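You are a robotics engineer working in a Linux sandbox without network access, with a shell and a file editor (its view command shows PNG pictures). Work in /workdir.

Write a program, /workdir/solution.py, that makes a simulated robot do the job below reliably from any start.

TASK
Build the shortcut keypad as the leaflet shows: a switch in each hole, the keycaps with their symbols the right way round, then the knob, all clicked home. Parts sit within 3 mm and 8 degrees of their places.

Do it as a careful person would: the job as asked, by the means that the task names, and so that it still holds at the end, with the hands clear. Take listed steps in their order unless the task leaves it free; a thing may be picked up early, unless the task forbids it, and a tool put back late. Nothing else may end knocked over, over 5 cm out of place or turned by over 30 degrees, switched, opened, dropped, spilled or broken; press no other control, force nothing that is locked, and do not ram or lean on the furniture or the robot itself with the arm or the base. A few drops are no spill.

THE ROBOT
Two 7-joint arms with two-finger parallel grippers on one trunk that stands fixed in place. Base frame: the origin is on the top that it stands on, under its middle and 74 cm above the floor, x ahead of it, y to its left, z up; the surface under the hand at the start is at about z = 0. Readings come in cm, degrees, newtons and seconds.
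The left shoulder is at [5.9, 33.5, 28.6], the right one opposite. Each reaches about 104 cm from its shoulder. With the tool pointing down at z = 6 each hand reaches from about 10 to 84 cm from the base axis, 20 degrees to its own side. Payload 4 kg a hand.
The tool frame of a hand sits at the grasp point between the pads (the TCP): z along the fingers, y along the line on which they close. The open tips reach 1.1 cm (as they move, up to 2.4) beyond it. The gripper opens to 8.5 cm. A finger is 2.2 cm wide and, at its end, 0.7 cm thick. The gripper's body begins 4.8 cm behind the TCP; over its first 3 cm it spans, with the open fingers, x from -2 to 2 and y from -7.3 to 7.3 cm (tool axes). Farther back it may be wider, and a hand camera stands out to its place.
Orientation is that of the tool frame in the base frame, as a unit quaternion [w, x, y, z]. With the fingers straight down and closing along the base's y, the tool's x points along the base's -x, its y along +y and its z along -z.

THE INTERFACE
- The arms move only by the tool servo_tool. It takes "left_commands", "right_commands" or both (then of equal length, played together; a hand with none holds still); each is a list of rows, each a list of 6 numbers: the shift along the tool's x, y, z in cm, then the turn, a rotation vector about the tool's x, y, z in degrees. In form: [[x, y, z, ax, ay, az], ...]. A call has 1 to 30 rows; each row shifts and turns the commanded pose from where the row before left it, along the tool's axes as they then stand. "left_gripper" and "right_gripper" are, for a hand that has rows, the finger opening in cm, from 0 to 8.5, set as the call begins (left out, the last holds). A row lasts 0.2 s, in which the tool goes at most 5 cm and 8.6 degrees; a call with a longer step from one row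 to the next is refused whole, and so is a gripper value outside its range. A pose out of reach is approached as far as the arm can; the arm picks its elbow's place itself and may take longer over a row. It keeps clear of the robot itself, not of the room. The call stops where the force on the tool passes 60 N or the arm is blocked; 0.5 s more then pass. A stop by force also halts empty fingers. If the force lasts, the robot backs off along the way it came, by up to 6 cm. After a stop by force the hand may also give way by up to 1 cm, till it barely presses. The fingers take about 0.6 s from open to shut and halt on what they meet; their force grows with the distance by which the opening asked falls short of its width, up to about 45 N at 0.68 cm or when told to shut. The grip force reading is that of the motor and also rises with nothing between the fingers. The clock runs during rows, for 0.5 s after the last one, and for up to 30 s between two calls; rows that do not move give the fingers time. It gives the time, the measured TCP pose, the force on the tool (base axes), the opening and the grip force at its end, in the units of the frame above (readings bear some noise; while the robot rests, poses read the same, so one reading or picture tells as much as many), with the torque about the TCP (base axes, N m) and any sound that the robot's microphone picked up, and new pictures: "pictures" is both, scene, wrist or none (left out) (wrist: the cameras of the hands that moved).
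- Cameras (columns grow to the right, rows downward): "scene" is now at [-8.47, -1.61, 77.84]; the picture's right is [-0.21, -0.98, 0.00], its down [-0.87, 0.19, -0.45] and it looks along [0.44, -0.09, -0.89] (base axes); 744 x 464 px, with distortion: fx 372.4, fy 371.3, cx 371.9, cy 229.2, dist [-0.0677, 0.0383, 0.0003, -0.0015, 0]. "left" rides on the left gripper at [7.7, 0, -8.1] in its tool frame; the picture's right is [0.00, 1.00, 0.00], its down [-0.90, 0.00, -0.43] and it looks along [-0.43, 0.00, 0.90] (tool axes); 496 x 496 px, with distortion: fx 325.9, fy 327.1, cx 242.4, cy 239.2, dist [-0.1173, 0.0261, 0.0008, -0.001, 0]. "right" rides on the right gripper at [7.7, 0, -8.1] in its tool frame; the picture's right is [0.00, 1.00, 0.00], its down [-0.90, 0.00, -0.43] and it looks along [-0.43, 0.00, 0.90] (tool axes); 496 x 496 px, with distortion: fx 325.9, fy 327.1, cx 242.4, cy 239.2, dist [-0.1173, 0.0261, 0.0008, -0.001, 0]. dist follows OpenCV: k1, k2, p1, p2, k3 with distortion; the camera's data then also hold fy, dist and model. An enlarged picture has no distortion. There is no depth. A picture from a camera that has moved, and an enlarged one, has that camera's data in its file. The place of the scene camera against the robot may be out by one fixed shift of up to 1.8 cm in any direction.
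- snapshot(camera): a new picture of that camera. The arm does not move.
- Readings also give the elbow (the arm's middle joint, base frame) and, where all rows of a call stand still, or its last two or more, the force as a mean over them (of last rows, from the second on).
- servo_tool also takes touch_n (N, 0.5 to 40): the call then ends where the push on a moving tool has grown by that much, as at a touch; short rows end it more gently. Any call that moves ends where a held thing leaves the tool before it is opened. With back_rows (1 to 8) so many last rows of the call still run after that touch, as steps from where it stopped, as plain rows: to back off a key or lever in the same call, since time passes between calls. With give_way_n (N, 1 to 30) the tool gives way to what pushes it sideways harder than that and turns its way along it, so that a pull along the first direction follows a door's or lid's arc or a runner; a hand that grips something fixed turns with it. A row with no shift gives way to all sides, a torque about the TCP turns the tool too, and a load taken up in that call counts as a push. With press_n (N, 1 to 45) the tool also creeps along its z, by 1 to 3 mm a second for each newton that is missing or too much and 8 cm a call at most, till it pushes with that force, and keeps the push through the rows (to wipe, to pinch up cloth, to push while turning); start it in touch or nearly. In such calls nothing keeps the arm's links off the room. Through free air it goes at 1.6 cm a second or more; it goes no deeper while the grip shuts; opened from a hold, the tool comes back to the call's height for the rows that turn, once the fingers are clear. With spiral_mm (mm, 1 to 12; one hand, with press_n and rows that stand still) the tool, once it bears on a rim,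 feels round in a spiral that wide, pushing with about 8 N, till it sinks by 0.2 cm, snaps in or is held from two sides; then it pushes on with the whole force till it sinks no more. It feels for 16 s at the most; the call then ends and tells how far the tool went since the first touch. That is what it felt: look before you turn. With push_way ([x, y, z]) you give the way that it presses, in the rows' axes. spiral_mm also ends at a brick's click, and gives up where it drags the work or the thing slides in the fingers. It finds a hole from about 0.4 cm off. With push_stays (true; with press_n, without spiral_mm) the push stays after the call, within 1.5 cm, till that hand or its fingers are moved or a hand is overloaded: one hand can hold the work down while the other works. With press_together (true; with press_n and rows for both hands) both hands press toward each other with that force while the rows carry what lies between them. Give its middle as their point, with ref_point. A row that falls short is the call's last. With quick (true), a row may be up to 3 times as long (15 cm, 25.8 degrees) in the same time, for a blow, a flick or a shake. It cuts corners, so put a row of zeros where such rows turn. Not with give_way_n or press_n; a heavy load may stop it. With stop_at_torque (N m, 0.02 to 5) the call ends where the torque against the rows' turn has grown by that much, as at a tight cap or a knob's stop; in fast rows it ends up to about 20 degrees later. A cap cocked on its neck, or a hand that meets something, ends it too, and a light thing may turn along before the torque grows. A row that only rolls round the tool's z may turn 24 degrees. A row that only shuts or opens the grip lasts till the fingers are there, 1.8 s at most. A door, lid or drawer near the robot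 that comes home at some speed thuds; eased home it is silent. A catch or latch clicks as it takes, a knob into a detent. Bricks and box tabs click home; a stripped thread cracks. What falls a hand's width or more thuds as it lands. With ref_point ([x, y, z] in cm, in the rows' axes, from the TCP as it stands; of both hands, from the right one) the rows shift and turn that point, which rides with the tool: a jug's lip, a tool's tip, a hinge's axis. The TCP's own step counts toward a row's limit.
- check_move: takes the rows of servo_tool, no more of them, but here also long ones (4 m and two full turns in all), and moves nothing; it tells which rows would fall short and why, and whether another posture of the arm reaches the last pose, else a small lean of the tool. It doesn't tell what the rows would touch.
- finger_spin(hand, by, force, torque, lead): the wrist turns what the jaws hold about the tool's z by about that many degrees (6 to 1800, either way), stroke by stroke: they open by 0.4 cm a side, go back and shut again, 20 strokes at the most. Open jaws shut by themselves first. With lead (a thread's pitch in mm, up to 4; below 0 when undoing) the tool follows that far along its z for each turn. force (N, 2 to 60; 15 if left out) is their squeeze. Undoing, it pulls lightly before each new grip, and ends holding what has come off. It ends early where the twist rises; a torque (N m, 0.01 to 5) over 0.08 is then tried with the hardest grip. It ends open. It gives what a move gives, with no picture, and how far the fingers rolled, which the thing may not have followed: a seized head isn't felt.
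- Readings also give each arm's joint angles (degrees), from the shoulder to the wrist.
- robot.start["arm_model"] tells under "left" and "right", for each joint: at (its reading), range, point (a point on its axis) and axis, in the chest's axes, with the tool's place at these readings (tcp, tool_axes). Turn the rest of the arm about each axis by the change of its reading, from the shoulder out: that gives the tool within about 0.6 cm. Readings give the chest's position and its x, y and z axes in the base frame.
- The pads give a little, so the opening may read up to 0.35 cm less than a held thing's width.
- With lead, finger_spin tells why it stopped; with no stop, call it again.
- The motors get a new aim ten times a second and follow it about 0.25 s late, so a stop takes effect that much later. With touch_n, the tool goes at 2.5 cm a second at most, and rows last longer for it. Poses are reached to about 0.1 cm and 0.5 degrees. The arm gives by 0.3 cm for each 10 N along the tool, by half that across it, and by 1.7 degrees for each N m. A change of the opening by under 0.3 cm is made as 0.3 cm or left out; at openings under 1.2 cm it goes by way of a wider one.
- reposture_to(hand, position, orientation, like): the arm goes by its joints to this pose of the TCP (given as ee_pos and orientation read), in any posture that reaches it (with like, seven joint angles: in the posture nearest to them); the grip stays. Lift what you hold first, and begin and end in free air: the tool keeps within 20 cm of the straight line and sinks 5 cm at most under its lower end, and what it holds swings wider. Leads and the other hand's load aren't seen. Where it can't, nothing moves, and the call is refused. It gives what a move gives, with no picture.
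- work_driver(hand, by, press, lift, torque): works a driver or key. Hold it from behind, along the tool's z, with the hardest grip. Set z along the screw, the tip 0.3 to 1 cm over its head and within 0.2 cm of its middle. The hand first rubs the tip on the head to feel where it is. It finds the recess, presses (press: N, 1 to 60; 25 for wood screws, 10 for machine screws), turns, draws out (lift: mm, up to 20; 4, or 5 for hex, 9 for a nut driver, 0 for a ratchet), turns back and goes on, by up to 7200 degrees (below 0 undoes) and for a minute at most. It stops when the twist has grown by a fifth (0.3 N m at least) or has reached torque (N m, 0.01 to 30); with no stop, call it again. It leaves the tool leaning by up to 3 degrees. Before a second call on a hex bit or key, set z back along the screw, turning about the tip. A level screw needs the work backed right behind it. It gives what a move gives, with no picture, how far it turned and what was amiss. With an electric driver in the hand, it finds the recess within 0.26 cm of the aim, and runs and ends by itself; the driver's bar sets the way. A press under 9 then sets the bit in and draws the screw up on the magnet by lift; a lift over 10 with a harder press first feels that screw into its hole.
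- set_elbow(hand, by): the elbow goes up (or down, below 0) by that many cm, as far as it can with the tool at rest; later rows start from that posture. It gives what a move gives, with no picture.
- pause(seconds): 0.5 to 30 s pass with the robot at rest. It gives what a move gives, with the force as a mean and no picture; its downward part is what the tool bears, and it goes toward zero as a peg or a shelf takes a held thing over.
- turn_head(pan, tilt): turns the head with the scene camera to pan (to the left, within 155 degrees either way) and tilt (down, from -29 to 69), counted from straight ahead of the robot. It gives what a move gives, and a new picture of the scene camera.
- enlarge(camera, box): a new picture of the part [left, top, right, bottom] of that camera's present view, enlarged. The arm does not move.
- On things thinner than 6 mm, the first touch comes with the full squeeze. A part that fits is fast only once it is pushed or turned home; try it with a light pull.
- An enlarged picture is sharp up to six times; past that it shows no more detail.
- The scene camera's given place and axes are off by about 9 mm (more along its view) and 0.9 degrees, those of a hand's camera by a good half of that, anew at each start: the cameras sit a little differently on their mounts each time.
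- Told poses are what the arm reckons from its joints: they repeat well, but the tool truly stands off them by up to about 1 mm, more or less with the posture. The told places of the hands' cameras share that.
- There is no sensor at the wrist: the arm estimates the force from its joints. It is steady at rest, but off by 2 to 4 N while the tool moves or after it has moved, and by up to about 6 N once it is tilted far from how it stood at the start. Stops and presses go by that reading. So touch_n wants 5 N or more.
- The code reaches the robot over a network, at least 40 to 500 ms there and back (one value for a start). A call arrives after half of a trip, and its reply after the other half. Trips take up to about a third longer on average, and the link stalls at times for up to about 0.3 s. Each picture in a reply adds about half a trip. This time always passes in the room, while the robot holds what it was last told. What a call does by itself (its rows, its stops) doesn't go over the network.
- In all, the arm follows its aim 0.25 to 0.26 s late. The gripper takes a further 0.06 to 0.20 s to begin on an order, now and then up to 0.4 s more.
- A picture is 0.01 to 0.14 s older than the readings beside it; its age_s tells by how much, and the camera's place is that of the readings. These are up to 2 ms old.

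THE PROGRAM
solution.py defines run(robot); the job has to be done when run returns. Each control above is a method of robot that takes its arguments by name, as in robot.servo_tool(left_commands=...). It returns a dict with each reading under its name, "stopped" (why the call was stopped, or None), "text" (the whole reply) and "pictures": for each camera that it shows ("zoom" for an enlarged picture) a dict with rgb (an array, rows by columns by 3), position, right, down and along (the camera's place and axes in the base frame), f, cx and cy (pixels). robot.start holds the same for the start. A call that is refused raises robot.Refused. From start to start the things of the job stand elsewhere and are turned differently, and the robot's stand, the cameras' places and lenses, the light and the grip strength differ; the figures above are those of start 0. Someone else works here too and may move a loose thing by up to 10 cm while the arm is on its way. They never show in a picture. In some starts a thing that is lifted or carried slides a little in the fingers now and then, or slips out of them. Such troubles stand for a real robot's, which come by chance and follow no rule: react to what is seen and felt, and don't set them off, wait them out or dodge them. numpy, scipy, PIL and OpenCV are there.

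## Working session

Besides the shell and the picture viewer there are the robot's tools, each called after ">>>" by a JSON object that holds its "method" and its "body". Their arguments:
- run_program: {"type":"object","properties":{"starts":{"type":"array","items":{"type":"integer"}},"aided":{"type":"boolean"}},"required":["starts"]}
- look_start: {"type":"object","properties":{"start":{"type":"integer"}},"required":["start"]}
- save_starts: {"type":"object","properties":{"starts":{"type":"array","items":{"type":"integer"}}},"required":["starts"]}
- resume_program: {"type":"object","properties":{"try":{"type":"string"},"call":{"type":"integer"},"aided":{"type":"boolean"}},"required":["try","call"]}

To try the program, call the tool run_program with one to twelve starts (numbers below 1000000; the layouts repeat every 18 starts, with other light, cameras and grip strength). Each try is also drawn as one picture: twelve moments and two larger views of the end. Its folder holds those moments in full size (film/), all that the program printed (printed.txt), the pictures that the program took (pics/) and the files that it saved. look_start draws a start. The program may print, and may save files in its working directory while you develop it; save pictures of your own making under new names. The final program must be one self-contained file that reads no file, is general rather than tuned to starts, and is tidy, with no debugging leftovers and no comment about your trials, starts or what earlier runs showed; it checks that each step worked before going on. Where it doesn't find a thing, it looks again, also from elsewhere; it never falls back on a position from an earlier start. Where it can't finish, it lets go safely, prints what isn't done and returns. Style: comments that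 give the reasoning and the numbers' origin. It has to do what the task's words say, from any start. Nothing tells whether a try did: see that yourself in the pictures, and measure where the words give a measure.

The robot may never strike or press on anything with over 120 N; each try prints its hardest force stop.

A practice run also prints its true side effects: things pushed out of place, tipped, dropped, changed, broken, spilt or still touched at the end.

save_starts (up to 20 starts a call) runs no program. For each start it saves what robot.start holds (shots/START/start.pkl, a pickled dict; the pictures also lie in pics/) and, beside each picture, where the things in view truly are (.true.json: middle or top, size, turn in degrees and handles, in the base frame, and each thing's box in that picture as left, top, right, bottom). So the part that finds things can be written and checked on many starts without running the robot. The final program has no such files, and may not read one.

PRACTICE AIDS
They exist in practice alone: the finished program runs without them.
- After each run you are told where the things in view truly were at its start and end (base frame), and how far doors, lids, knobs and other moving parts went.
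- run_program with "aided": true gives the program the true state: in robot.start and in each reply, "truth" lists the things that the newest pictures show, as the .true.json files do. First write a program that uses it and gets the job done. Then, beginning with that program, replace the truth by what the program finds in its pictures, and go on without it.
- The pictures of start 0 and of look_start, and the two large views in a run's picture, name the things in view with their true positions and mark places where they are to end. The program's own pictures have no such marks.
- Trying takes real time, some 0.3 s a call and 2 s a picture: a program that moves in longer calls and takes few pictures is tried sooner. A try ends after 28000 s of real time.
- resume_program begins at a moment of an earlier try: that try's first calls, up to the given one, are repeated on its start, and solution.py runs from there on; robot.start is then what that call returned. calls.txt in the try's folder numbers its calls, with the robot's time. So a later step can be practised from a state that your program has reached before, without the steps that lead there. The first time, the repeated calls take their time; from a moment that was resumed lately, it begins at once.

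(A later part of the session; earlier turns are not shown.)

```bash
cd /workdir && sed -n 1,330p src/30_vision.py
```

```text
# ----------------------------------------------------------------------------------- vision

class Camera:
    """One of the robot's cameras, with what has been learnt about it."""

    def __init__(self, robot, name):
        self.robot, self.name = robot, name
        self.mount = np.eye(4)      # its true pose in its told frame
        self.zero = 0.0             # the told height at which the bench truly lies
        self.tint = np.ones(3)      # its colour cast
        self.white = 255.0          # the level at which it shows a white top

    def view(self):
        return View(self.robot.snapshot(camera=self.name)["pictures"][self.name], self)

    def close_up(self, guide, point, radius):
        """An enlarged view of the place where a plain one, the guide, shows that point."""
        share = np.clip(2 * radius / guide.pixel_size(point) / guide.size[1], 1 / 6, 1)
        size = (share * guide.size).astype(int)
        corner = np.clip(guide.project(point) - size / 2, 0, guide.size - size).astype(int)
        reply = self.robot.enlarge(camera=self.name, box=np.r_[corner, corner + size].tolist())
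        return View(reply["pictures"]["zoom"], self)


class View:
    """A picture with its camera. blockers are the bodies that are known to be in the way."""

    def __init__(self, picture, camera, blockers=()):
        self.picture = picture
        self.tint, self.white = camera.tint.astype(np.float32), camera.white
        self.image = np.asarray(picture["rgb"], np.float32) / self.tint
        self.size = np.array(self.image.shape[1::-1])
        self.focal = np.array([picture["f"], picture.get("fy", picture["f"])], float)
        self.centre = np.array([picture["cx"], picture["cy"]], float)
        self.distortion = picture.get("dist")
        self.told = raised(frame(picture["position"]), -camera.zero)
        axes = np.column_stack([picture[axis] for axis in ("right", "down", "along")])
        self.told[:3, :3] = Rotation.from_matrix(axes).as_matrix()
        self.pose = self.told @ camera.mount
        self.eye = self.pose[:3, 3]
        self.blockers = list(blockers)
        self.blurred = {}

    def remounted(self, mount):
        other = copy.copy(self)
        other.pose = self.told @ mount
        other.eye = other.pose[:3, 3]
        return other

    def project(self, points, camera=None):
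        local = apply(inverse(self.pose if camera is None else camera), points)
        # The lens model holds only near the field of view, so what lies far outside is clipped.
        slope = np.clip(local[..., :2] / np.maximum(local[..., 2:], 1e-3), -1.5, 1.5)
        if self.distortion is not None:
            k1, k2, p1, p2, k3 = self.distortion
            x, y = slope[..., 0], slope[..., 1]
            r2 = x * x + y * y
            radial = 1 + r2 * (k1 + r2 * (k2 + r2 * k3))
            slope = np.stack([x * radial + 2 * p1 * x * y + p2 * (r2 + 2 * x * x),
                              y * radial + 2 * p2 * x * y + p1 * (r2 + 2 * y * y)], axis=-1)
        return slope * self.focal + self.centre

    def inside(self, pixels, border=0.0):
        return ((pixels >= border) & (pixels <= self.size - 1 - border)).all(axis=-1)

    def pixel_size(self, point):
        return float(np.linalg.norm(point - self.eye) / self.focal[0])

    def at_height(self, points, height):
        """Where the rays through the points are at that height."""
        rays = points - self.eye
        return self.eye + rays * (height - self.eye[2]) / rays[..., 2:]

    def at_pixels(self, pixels, blur=0.5, smooth=cv2.INTER_LINEAR):
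        """Colours at a two-dimensional array of pixel places."""
        blur = max(0.5, round(2 * blur) / 2)
        if blur not in self.blurred:
            self.blurred[blur] = cv2.GaussianBlur(self.image, (0, 0), blur)
        return cv2.remap(self.blurred[blur], pixels.astype(np.float32), None, smooth,
                         borderMode=cv2.BORDER_REPLICATE)

    def at_grid(self, grid):
        """Colours at a regular grid of points, and which of them are in the picture."""
        pixels = self.project(grid)
        step = np.linalg.norm(grid[0, 1] - grid[0, 0]) / self.pixel_size(grid.mean(axis=(0, 1)))
        return self.at_pixels(pixels, 0.35 * step), self.inside(pixels)


def plane_grid(pose, half_x, half_y, step):
    """Points on the x-y plane of a pose; columns run along x and rows along y."""
    x, y = np.meshgrid(*[np.arange(-round(half / step), round(half / step) + 1) * step
                         for half in (half_x, half_y)])
    return apply(pose, np.dstack([x, y, np.zeros_like(x)]))


def facing(eye, point):
    """A pose at the point whose x-y plane faces the eye."""
    pose = frame(point)
    pose[:3, 2] = unit(point - eye)
    pose[:3, 0] = unit(np.cross(pose[:3, 2], (0.01, 0.02, 1)))
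    pose[:3, 1] = np.cross(pose[:3, 2], pose[:3, 0])
    return pose


def render(bodies, eye, grid):
    """The bodies' colours along the rays through a grid, and which body each ray meets."""
    which, colour, normal, _ = cast(bodies, eye, grid.reshape(-1, 3))
    lit = colour * (0.58 + 0.42 * np.maximum(normal[:, 2:], 0))   # the light comes from above
    return lit.reshape(grid.shape).astype(np.float32), which.reshape(grid.shape[:2])


def likeness(view, shape, pose):
    """The correlation of the picture with the shape drawn at that pose, 1 at best."""
    corners = apply(pose, np.vstack([solid.corners for solid in shape]))
    middle = (corners.min(axis=0) + corners.max(axis=0)) / 2
    radius = np.linalg.norm(corners - middle, axis=1).max()
    grid = plane_grid(facing(view.eye, middle), radius, radius, radius / 45)
    drawn, which = render([(shape, pose), *view.blockers], view.eye, grid)
    seen, visible = view.at_grid(grid)
    use = cv2.erode(((which == 0) & visible).astype(np.uint8), np.ones((3, 3))) > 0
    if use.sum() < 200:
        return 0.0
    return float(np.corrcoef(cv2.GaussianBlur(drawn, (0, 0), 0.6)[use].ravel(),
                             seen[use].ravel())[0, 1])


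def visible_edges(view, shape, pose):
    """Points on the edges that the shape shows (in its frame), with their pixels and the
    directions along the edges in the picture."""
    pixel = view.pixel_size(pose[:3, 3])
    points, directions = edge_points(shape, 3 * pixel)
    world, along = apply(pose, points), directions @ pose[:3, :3].T
    sideways = unit(np.cross(world - view.eye, along)) * pixel
    # Rays to both sides tell whether the point shows as one clean step between two faces.
    probes = np.concatenate([world + k * sideways for k in (-2.4, -0.6, 0.6, 2.4)])
    which, colour, normal, depth = (
        values.reshape(4, len(points), *values.shape[1:])
        for values in cast([(shape, pose), *view.blockers], view.eye, probes))

    def alike(i, j):
        return ((which[i] == which[j]) & (np.abs(colour[i] - colour[j]).sum(axis=1) < 0.05)
                & (np.linalg.norm(normal[i] - normal[j], axis=1) < 0.6))

    behind = (depth - 1) * view.focal[0] * pixel
    own = ((np.abs(behind[1:3]) < 6 * pixel) & (which[1:3] == 0)).any(axis=0)
    uncovered = ((which <= 0) | (behind > 0.5)).all(axis=0)
    use = own & uncovered & alike(0, 1) & alike(2, 3) & ~alike(1, 2)
    pixels = view.project(world[use])
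    return points[use], pixels, unit(view.project(world[use] + 0.01 * along[use]) - pixels)


def slide_onto_edges(view, shape, pose, half):
    """Shifts a shape sideways, by up to half cm, to where most of its edges meet edges of the
    picture. Steps in brightness count by their ratio, so that shade makes no difference."""
    _, pixels, tangent = visible_edges(view, shape, pose)
    if not len(pixels):
        return pose
    soft = cv2.GaussianBlur(np.log(view.image + 15), (0, 0), 1.5)
    slopes = [cv2.Sobel(soft, -1, *order) / 8 for order in ((1, 0), (0, 1))]
    places = plane_grid(pose, half, half, 2 * view.pixel_size(pose[:3, 3])).reshape(-1, 3)
    trial = (pixels + (view.project(places) - view.project(pose[:3, 3]))[:, None]).astype(np.float32)
    slope_x, slope_y = (cv2.remap(slope, trial, None, cv2.INTER_NEAREST) for slope in slopes)
    across = np.linalg.norm(slope_y * tangent[:, :1] - slope_x * tangent[:, 1:], axis=2)
    best = places[np.minimum(across, 0.05).sum(axis=1).argmax()]
    return shifted(pose, best - pose[:3, 3])


def match_edges(view, shape, pose, reach):
    """Pairs points on the shape's visible edges with the edges of the picture.

    Gives the points (in the shape's frame), the pixels where their edges were found within
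    reach pixels, the directions across the edges, and weights that are 0 where none was found.
    """
    points, pixels, tangent = visible_edges(view, shape, pose)
    inside = view.inside(pixels, reach + 3)
    points, pixels, tangent = points[inside], pixels[inside], tangent[inside]
    if not len(points):
        return points, pixels, pixels, np.zeros(0)
    across = tangent[:, ::-1] * (-1, 1)
    offsets = np.arange(-reach - 1, reach + 1.01, 0.25)
    line = pixels[:, None] + offsets[:, None] * across[:, None]
    profile = sum(view.at_pixels(line + k * tangent[:, None], 0.5, cv2.INTER_CUBIC)
                  for k in (-1, 0, 1)) / 3
    slope = np.linalg.norm(profile[:, 4:] - profile[:, :-4], axis=2)
    before, here, after = slope[:, :-2], slope[:, 1:-1], slope[:, 2:]
    offsets = offsets[3:-3]
    peaks = np.where((here >= before) & (here > after), here, 0)
    best = (np.arange(len(points)), (peaks / (1 + (offsets / reach) ** 2)).argmax(axis=1))
    bend = np.minimum(before[best] - 2 * here[best] + after[best], -1e-6)
    offset = offsets[best[1]] + 0.25 * np.clip((before[best] - after[best]) / (2 * bend), -1, 1)
    weight = np.clip((peaks[best] - 3) / 12, 0, 1)     # the grain makes slopes of about 3 levels
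    return points, pixels + offset[:, None] * across, across, weight


def fit_edges(view, shape, pose, spread, reaches=(4, 2.5, 1.5)):
    """Moves a shape till its edges lie on those of the picture.

    spread is the doubt about the given pose: x, y, z, yaw, pitch, roll in its own frame. Gives
    the new pose and the share of its edges that the picture confirms.
    """
    spread = np.maximum(spread, 1e-4)
    change, support = np.zeros(6), 0.0
    for reach in reaches:
        points, found, across, weight = match_edges(view, shape, pose @ nudge(change), reach)
        if weight.sum() < 8:
            return pose, 0.0

        def misses(trial):
            return ((view.project(apply(pose @ nudge(trial), points)) - found) * across).sum(axis=1)

        for _ in range(4):
            miss = misses(change)
            slopes = np.array([(misses(change + 1e-3 * axis) - miss) / 1e-3 for axis in np.eye(6)])
            trusted = slopes * weight / (1 + (4 * miss / reach) ** 2)
            change = change - np.linalg.solve(trusted @ slopes.T + np.diag(spread ** -2),
                                              trusted @ miss + change / spread ** 2)
        # Edges are found to a pixel, and the shapes are known to 0.02 cm.
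        close = np.abs(misses(change)) < max(0.8, 0.025 / view.pixel_size(pose[:3, 3]))
        support = float(np.mean((weight > 0.15) & close))
    return pose @ nudge(change), support


def local_peaks(values, window, least):
    """The (row, column) of the values that are the greatest in their window, greatest first."""
    tops = (values >= cv2.dilate(values, np.ones((window, window), np.uint8))) & (values > least)
    kept = []
    for peak in np.argwhere(tops)[np.argsort(-values[tops])]:
        if all(np.abs(peak - other).max() > window // 2 for other in kept):
            kept.append(peak)
    return [tuple(peak) for peak in kept]


# -------------------------------------------------------------------------- finding things

def keypad_shape(fitted):
    """The keypad with the parts of the given steps on it."""
    shape = PLATE + [CASE] + PLATE_FITTINGS
    for kind, place in fitted:
        shape = shape + [solid.moved((*place, kind.seat)) for solid in kind.shape]
    return shape


def fit_keypad(view, pose, fitted, spread, reaches=(5, 3, 1.5)):
    """Fits the plate's outline and screws, which stay in sight whatever is on the keypad."""
    with_parts = copy.copy(view)
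    with_parts.blockers = view.blockers + [(keypad_shape(fitted)[len(PLATE) + 1:], pose)]
    return fit_edges(with_parts, PLATE, pose, spread, reaches)


def measure_keypad(view, pose, fitted):
    """The keypad's exact pose, if the view shows it within 0.5 cm of the given one, or None."""
    closely, whole = (0.3, 0.3, 0.1, 2, 0, 0), keypad_shape(fitted)
    # Little of the plate's ends may be in sight, so the holes and keys settle the place along it.
    rough = slide_onto_edges(view, whole, frame((*pose[:2, 3], PLATE_HEIGHT), yaw_of(pose)), 0.5)
    fits = []
    # An end of the plate shows two edges close together, and a fit can lock onto the wrong one.
    for along in (-0.15, 0, 0.15):
        pose, overall = fit_edges(view, whole, rough @ frame((along, 0, 0)), closely)
        fits.append((*fit_keypad(view, pose, fitted, closely, (2.5, 1.5)), overall))
    pose, support, overall = max(fits, key=lambda fit: fit[1] + fit[2])
    note("  keypad fit", pose, round(support, 2), round(overall, 2))  #dbg
    return pose if support > 0.75 and overall > 0.55 else None


def find_keypad(view, around, half, fitted, spread=(1, 1, 0, 5, 0, 0), yaw=None, rises=(0,)):
    """The keypad's pose within half cm of a point at the plate's height, or None.

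    If a yaw is given, the keypad has turned less than a quarter turn from it. rises are the
    errors of that height that are tried.
    """
    step = 0.2
    grid = plane_grid(frame(around), half + 9, half + 9, step)
    top, visible = view.at_grid(grid)
    visible &= render(view.blockers, view.eye, grid)[1] < 0
    visible = cv2.erode(visible.astype(np.uint8), np.ones((5, 5)))
    top = np.log(top + 20)
    slope_x, slope_y = (cv2.Sobel(top, -1, *order) / 8 for order in ((1, 0), (0, 1)))
    best, best_yaw = np.zeros((2, *visible.shape), np.float32)
    for angle in np.arange(-90, 90, 3) + (yaw or 0):
        # Looks for a rectangle of edges with the blank rim of the plate inside it.
        score, turn = 0, frame(yaw=angle)[:2, :2]
        for axis in (0, 1):
            edge = np.linalg.norm(slope_x * turn[0, axis] + slope_y * turn[1, axis], axis=2)
            edge = np.minimum(edge / 0.08, 1).astype(np.float32) * visible
            stencil = np.zeros((91, 91), np.float32)
            run = np.arange(0.3 - PLATE_HALF[1 - axis], PLATE_HALF[1 - axis] - 0.2, step)
            for side, (inset, vote) in itertools.product((-1, 1), ((0, 1), (0.7, -0.7))):
                line = (np.outer(run, turn[:, 1 - axis])
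                        + side * (PLATE_HALF[axis] - inset) * turn[:, axis])
                column, row = np.round(line / step + 45).astype(int).T
                np.add.at(stencil, (row, column), vote / len(run) / 4)
            score = score + cv2.filter2D(edge, -1, stencil, borderType=cv2.BORDER_CONSTANT)
        best_yaw[score > best] = angle
        best = np.maximum(best, score)
    shape, found = keypad_shape(fitted), []
    flips = (0, 180) if yaw is None else (0,)
    for peak, flip, rise in itertools.product(local_peaks(best, 7, 0.15)[:6], flips, rises):
        pose = frame(view.at_height(grid[peak], around[2] + rise), best_yaw[peak] + flip)
        pose = fit_keypad(view, pose, fitted, spread, (7, 4, 2.5, 1.5))[0]
        found.append((likeness(view, shape, pose), pose))
    score, pose = max(found, key=lambda entry: entry[0], default=(0, None))
    note("find_keypad", sorted([round(s, 2) for s, _ in found])[::-1][:4], pose)  #dbg
    return pose if score > 0.5 else None


def white_of(view, keypad):
    """The colour in which the picture would show white, from the grey rim of the plate."""
    rim = [[(x, y, 0) for x in np.arange(-5.5, 5.6, 0.5) for y in (-3.9, 3.3, 3.9)]]
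    grey = np.median(view.at_pixels(view.project(apply(keypad, rim)))[0], axis=0)
    return grey * view.tint / PLATE_GREY


def calibrate(camera, sightings, keypad, doubt):
    """Sets the camera's mount and tint by views of the bare keypad: (view, pose fitted in it).

    doubt is that about the keypad's x, y and yaw. Gives the keypad's better pose, and the
    share of its edges that the views then confirm.
    """
    # The plate's outline looks the same after half a turn.
    sightings = [(view, pose @ frame(yaw=0 if pose[:2, 0] @ keypad[:2, 0] > 0 else 180))
                 for view, pose in sightings]
    # The mounts are told to be off by about a centimetre and a degree at most.
    change, spread = np.zeros(9), np.r_[np.ones(6), doubt]

    def placed(trial):
        return keypad @ frame((trial[6], trial[7], 0), trial[8])

    def misses(trial, view, points, found, across):
        pixels = view.project(apply(placed(trial), points), view.told @ nudge(trial))
        return ((pixels - found) * across).sum(axis=1)
```

```bash
cd /workdir && sed -n 331,620p src/30_vision.py
```

```text
    def all_misses(trial):
        return np.concatenate([trial / spread] + [
            misses(trial, *match) * weight * 10 / len(weight) ** 0.5 for *match, weight in matches])

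    for reach in (1.5, 6, 3, 2.5):
        matches = [(view, *match_edges(view, PLATE, pose, reach)) for view, pose in sightings]
        matches = [match for match in matches if len(match[-1])]
        change = least_squares(all_misses, change, loss="soft_l1").x
        camera.mount = nudge(change)
        # From here on the edges are sought where all the views together put them.
        sightings = [(view.remounted(camera.mount), placed(change)) for view, _ in sightings]
    support = np.mean([np.mean((np.abs(misses(change, *match)) < 2) & (weight > 0.15))
                       for *match, weight in matches])
    whites = np.array([white_of(*sighting) for sighting in sightings])
    camera.tint = np.median(whites / whites.mean(axis=1, keepdims=True), axis=0)
    camera.white = whites.mean(axis=1).max()
    note("calibrate", camera.name, len(sightings), change.round(3), "rms px", round(float(np.sqrt((all_misses(change)[9:] ** 2).sum() / len(sightings)) / 10), 2), camera.tint.round(2), round(camera.zero, 3), round(support, 2), whites.mean(axis=1).round())  #dbg
    return placed(change), support


def sheet_pose(x, y, yaw):
    return frame((x, y, 0.2), yaw, roll=90 - SHEET_LEAN)


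def find_leaflet(view, keypad):
    """The pose of the leaflet's stand, or None. It is sought facing the keypad, within 55 cm."""
    sheet = leaflet_print()
    bright = view.image.min(axis=2)

    def matcher(cell, blur):
        rows, columns = np.mgrid[3:sheet.shape[0] - 2:cell, 3:sheet.shape[1] - 2:cell]
        points = np.c_[(columns.ravel() + 0.5) / 4 - SHEET_WIDTH / 2,
                       SHEET_HEIGHT - (rows.ravel() + 0.5) / 4, np.zeros(rows.size)]
        wanted = cv2.GaussianBlur(sheet, (0, 0), 4 * blur)[rows, columns].ravel()
        wanted = unit(wanted - wanted.mean())
        soft = cv2.GaussianBlur(bright, (0, 0), blur / view.pixel_size(keypad[:3, 3]))

        def correlation(pose, shifts):
            pixels = view.project(apply(pose, points) + shifts[:, None]).astype(np.float32)
            seen = cv2.remap(soft, pixels, None, cv2.INTER_LINEAR)
            return unit(seen - seen.mean(axis=1, keepdims=True)) @ wanted
        return correlation

    # The print is matched coarsely at every place and turn, then finely from the best of them.
    rough, tries = matcher(8, 0.8), []
    in_front = plane_grid(frame((0, 30, 0)), 35, 25, 1.5).reshape(-1, 3)
    for yaw in range(0, 360, 5):
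        shifts = apply(frame((*keypad[:2, 3], 0), yaw), in_front)
        scores = rough(sheet_pose(0, 0, yaw), shifts)
        tries.append((scores.max(), (*shifts[scores.argmax(), :2], yaw)))
    fine, results = matcher(3, 0.3), []
    for _, start in sorted(tries, reverse=True)[:8]:
        simplex = np.vstack([start, start + np.diag([1.0, 1.0, 3.0])])
        results.append(minimize(lambda place: -fine(sheet_pose(*place), np.zeros((1, 3)))[0], start,
                                method="Nelder-Mead",
                                options=dict(initial_simplex=simplex, xatol=0.05, fatol=1e-3)))
    best = min(results, key=lambda result: result.fun)
    note("leaflet", best.x.round(1), [round(-float(r.fun), 2) for r in results])  #dbg
    return frame((*best.x[:2], 0), best.x[2]) if -best.fun > 0.58 else None


# Scores from which a thing counts as a part where one is expected, from which it does so
# anywhere, and from which no other reading is tried. Marks and shadows score under 0.5.
PLAUSIBLE, LIKELY, SURE = 0.58, 0.68, 0.77
# The doubt about a reading's pose: upright on the bench, tipped over, or lying anyhow.
UPRIGHT, TIPPED = (0.2, 0.2, 0.03, 6, 0, 0), (0.1, 0.1, 0.1, 3, 3, 3)
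ANYHOW = (0.5, 0.5, 0.5, 12, 12, 12)


@dataclass(eq=False)
class Part:
    """A loose part as last seen. Its kind is None for a thing that is only in the way."""
    kind: Kind
    pose: np.ndarray
    score: float

    @property
    def middle(self):
        return apply(self.pose, (0, 0, self.kind.height / 2 if self.kind else 0.8))


def lowest(shape, pose):
    return min(apply(pose, solid.corners)[:, 2].min() for solid in shape)


def centred(kind, pose):
    """The pose of a part whose middle is at the given one."""
    return pose @ frame((0, 0, -kind.height / 2))


def on_the_bench(kind, tilts):
    """The poses of a part's middle as it rests at these tilts, at every turn."""
    for tilt in tilts:
        height = -lowest(kind.shape, centred(kind, frame(pitch=tilt)))
        for yaw in range(0, 360 // kind.symmetry if tilt in (0, 180) else 360, 15):
            yield frame((0, 0, height), yaw, tilt)


def every_way(kind, height):
    """Poses of a part's middle that are about 20 degrees apart in all directions."""
    for tilt in range(0, 181, 20):
        for yaw in np.linspace(0, 360, int(1 + 17 * np.sin(np.radians(tilt))), endpoint=False):
            for spin in range(0, 360 // kind.symmetry, 18):
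                yield frame((0, 0, height), yaw, tilt) @ frame(yaw=spin)


def same_hue(colours, kind):
    """Whether the colours are within 10 degrees of the kind's, as directions in RGB space."""
    return unit(colours) @ unit(kind.shape[0].colour) > 0.985


def recognise(view, point, ground, kind, postures):
    """Readings of the blot at a point as that kind of part, best first; none for other colours.

    The part is drawn in each posture and slid over the picture. The score is the share of the
    blot's difference from the bare ground, a function of a grid, that the drawing accounts for.
    """
    step = float(np.clip(view.pixel_size(point), 0.07, 0.1))
    plane = facing(view.eye, point)
    patch, inner = plane_grid(plane, 2.3, 2.3, step), plane_grid(plane, 1.5, 1.5, step)
    seen = view.at_grid(patch)[0]
    if same_hue(seen[np.linalg.norm(patch - point, axis=2) < 1.5], kind).mean() < 0.06:
        return []
    odd = ((seen - ground(patch)) ** 2).sum(axis=2)
    gain = odd - (seen ** 2).sum(axis=2)
    round_blot = (np.linalg.norm(inner - point, axis=2) < 1.5).astype(np.float32)
    blot = cv2.matchTemplate(odd, round_blot, cv2.TM_CCORR).max()
    margin, parts = (len(patch) - len(inner)) // 2, []
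    for posture in postures:
        pose = centred(kind, shifted(posture, point - posture[:3, 3]))
        drawn, which = render([(kind.shape, pose)], view.eye, inner)
        mask = (which == 0).astype(np.float32)
        drawn = cv2.GaussianBlur(drawn, (0, 0), 0.7) * (
            mask / (cv2.GaussianBlur(mask, (0, 0), 0.7) + 1e-6))[..., None]
        # The light differs from place to place, but not so much that white passes as black.
        overlap, power = cv2.matchTemplate(seen, drawn, cv2.TM_CCORR), (drawn ** 2).sum()
        light = np.clip(overlap / power, 0.35 * view.white, 1.8 * view.white)
        score = (cv2.matchTemplate(gain, mask, cv2.TM_CCORR)
                 + light * (2 * overlap - light * power)) / blot
        row, column = np.unravel_index(score.argmax(), score.shape)
        middle = apply(plane, ((column - margin) * step, (row - margin) * step, 0))
        middle = view.at_height(middle, posture[2, 3])
        parts.append(Part(kind, shifted(pose, middle - point), float(score[row, column])))
    return sorted((part for part in parts if part.score > 0.28), key=lambda part: -part.score)


def refine(view, part, spread):
    """The part with its edges fitted, and scored by how well the picture then agrees."""
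    shape, pixel = part.kind.shape, view.pixel_size(part.middle)
    reaches = np.maximum(np.array([0.16, 0.1, 0.05]) / pixel, 1.5)
    pose, support = fit_edges(view, shape, part.pose, spread, reaches)
    # The outline says nothing about the symbol's way round.
    turns = [pose @ frame(yaw=yaw) for yaw in range(0, 360 // part.kind.symmetry, 90)]
    scores = [likeness(view, shape, turned) for turned in turns]
    result = Part(part.kind, turns[np.argmax(scores)], (part.score + support + max(scores)) / 3)
    result.dbg = (round(part.score, 2), round(support, 2), np.round(scores, 2).tolist())  #dbg
    return result


def in_sight(view, point):
    """Whether a part with its middle there would be in the picture, and mostly uncovered."""
    outline = apply(facing(view.eye, point), np.c_[disc(1.3, 8), np.zeros(8)])
    which, _, _, depth = cast(view.blockers, view.eye, np.vstack([point, outline]))
    hidden = (which >= 0) & (depth < 1 + 1.0 / np.linalg.norm(point - view.eye))
    return not hidden[0] and hidden.sum() <= 3 and view.inside(view.project(outline)).all()


def bare_ground(top):
    """A view from above, in cells of 0.1 cm, with the small things wiped out."""
    # A median over 5 cm keeps a mat's edges, but not a narrow strip between two mats. Such a
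    # strip is restored by medians along lines, 6.4 cm long.
    levels = np.clip(top, 0, 255).astype(np.uint8)
    bare = cv2.medianBlur(levels, 51).astype(np.float32)
    least = 0.4 * np.linalg.norm(top - bare, axis=2)
    padded = np.pad(levels, ((32, 32), (32, 32), (0, 0)), mode="edge")
    for step in disc(8, 16)[:8]:
        starts = np.round(32 + np.outer(range(-4, 5), step)).astype(int)
        line = np.stack([padded[y:y + top.shape[0], x:x + top.shape[1]] for x, y in starts], axis=-1)
        along = np.sort(line, kind="stable")[..., 4]
        miss = np.linalg.norm(top - along, axis=2)
        bare[miss < least] = along[miss < least]
        least = np.minimum(least, miss)
    return bare


def find_blots(view, around, half, known=(), kind=None):
    """Where the view differs from the bare ground and from the known bodies on it; with a kind,
    only by that kind's hue.

    Gives such points within half cm of a point and at its height, the plainest first, and a
    function that gives the colours that were to be expected at a grid.
    """
    step = 0.1
    grid = plane_grid(frame(around), half + 3, half + 3, step)
    top, visible = view.at_grid(grid)
    drawn, which = render(known, view.eye, grid)
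    drawn[which < 0] = (np.median(top[which < 0], axis=0) + 1) / 128
    drawn[which >= 0] *= view.white / 128
    drawn = cv2.GaussianBlur(drawn, (0, 0), 0.6)
    # Dividing by the drawing leaves only the light, the ground's pattern and what is unknown.
    bare = bare_ground(top / drawn) * drawn
    if kind is not None:
        # A symbol or a stem, up to 1 cm wide, counts with the hue round it.
        hued = cv2.dilate(same_hue(top, kind).astype(np.uint8), np.ones((11, 11)))
        other_hue = cv2.erode(hued, np.ones((9, 9))) == 0
        bare[other_hue] = top[other_hue]
    odd = np.linalg.norm(top - bare, axis=2) / (bare.mean(axis=2) + 20)
    heat = cv2.GaussianBlur(np.minimum(odd, 0.7) * visible, (0, 0), 0.55 / step)

    def ground(points):
        cells = (view.at_height(points, around[2]) - grid[0, 0])[..., :2] / step
        return cv2.remap(bare, cells.astype(np.float32), None, cv2.INTER_LINEAR,
                         borderMode=cv2.BORDER_REPLICATE)

    find_blots.dbg = top, bare, heat  #dbg
    points = [grid[peak] for peak in local_peaks(heat, 19, 0.17)]
    return [point for point in points if np.abs(point - around).max() < half], ground


def find_parts(view, around, half, tipped=None, clutter=(), expected=False):
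    """The small things that lie on the bench within half cm of a point, and are in sight.

    Parts are taken to stand upright, but for those of the kind that may have tipped over. On
    its back or side a part is easily confused, so known clutter is never read as one. It can
    also show nothing but a blank face, which is enough if it is expected at that point.
    """
    def refined(readings, spread):
        # A triangle fits its symbol at three turns; only the outline tells them apart.
        for reading in readings[:4]:
            part = refine(view, reading, spread)
            yield part
            if part.score > 0.85:
                return

    blots, ground = find_blots(view, np.r_[around[:2], 0.8], half)
    parts = []
    for point in (point for point in blots if in_sight(view, point)):
        upright = [recognise(view, point, ground, kind, on_the_bench(kind, [0])) for kind in KINDS]
        upright = sorted(filter(None, upright), key=lambda readings: -readings[0].score)
        options = [part for readings in upright[:2] for part in refined(readings, UPRIGHT)]
        if (tipped and all(part.score < SURE or part.kind is tipped for part in options)
                and all(np.linalg.norm(point - thing.middle) > 1.2 for thing in clutter)):
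            postures = on_the_bench(tipped, tipped.rests)
            options += refined(recognise(view, point, ground, tipped, postures), TIPPED)
        part = max(options, key=lambda part: part.score, default=None)
        if options: note("   blot", point[:2].round(1), [(o.kind.name[:6], round(tilt_of(o.pose)), round(o.score, 2), o.dbg) for o in sorted(options, key=lambda o: -o.score)[:2]], level=3)  #dbg
        awaited = expected and part and part.kind is tipped and np.linalg.norm(point - around) < 2.5
        if part is None or part.score < (PLAUSIBLE if awaited else LIKELY):
            part = Part(None, frame((*point[:2], 0)), 0.0)
        parts.append(part)
    # A part and its shadow can make two blots.
    parts.sort(key=lambda part: -part.score)
    return [part for index, part in enumerate(parts)
            if all(np.linalg.norm(part.middle - other.middle) > 1 for other in parts[:index])]


def find_stray(view, kind, keypad, fitted, loose=()):
    """A part of that kind that lies on or against the keypad in any posture, or None.

    Loose parts that are known to be of other kinds are not taken for it.
    """
    hand, built = view.blockers, [(keypad_shape(fitted), keypad)]
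    view = copy.copy(view)
    view.blockers = hand + built
    blots, ground = find_blots(view, keypad[:3, 3], 11, built, kind)
    options = []
    for point in blots:
        off_the_plate = (np.abs(apply(inverse(keypad), point)[:2]) - PLATE_HALF).max()
        if off_the_plate > 3.5 or cast(hand, view.eye, point[None])[0] >= 0:
            continue
        # The part's middle is about 0.8 cm over the low or the high things that are seen round it.
        beside = point + np.c_[disc(0.9, 12), np.zeros(12)]
        which, _, _, depth = cast(built, view.eye, beside)
        floor = np.where(which < 0, 0, view.eye[2] + (point[2] - view.eye[2]) * depth)
        low, high = np.percentile(floor, (20, 70))
        for height in np.linspace(low, high, 1 + int((high - low) / 0.9)) + 0.8:
            middle = view.at_height(point, height)
            readings = recognise(view, middle, ground, kind, every_way(kind, height))
            found = [refine(view, reading, ANYHOW) for reading in readings[:12]]
            options += found
            note("   stray?", point.round(1), round(height, 1), [(o.middle.round(1).tolist(), round(tilt_of(o.pose)), round(o.score, 2), o.dbg) for o in sorted(found, key=lambda o: -o.score)[:1]], level=2)  #dbg
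    others = [part.middle for part in loose if part.kind not in (None, kind)]
    options = [part for part in options
               if all(np.linalg.norm(part.middle - other) > 1.3 for other in others)]
    best = max(options, key=lambda part: part.score, default=None)
    return best if best and best.score > PLAUSIBLE else None
```

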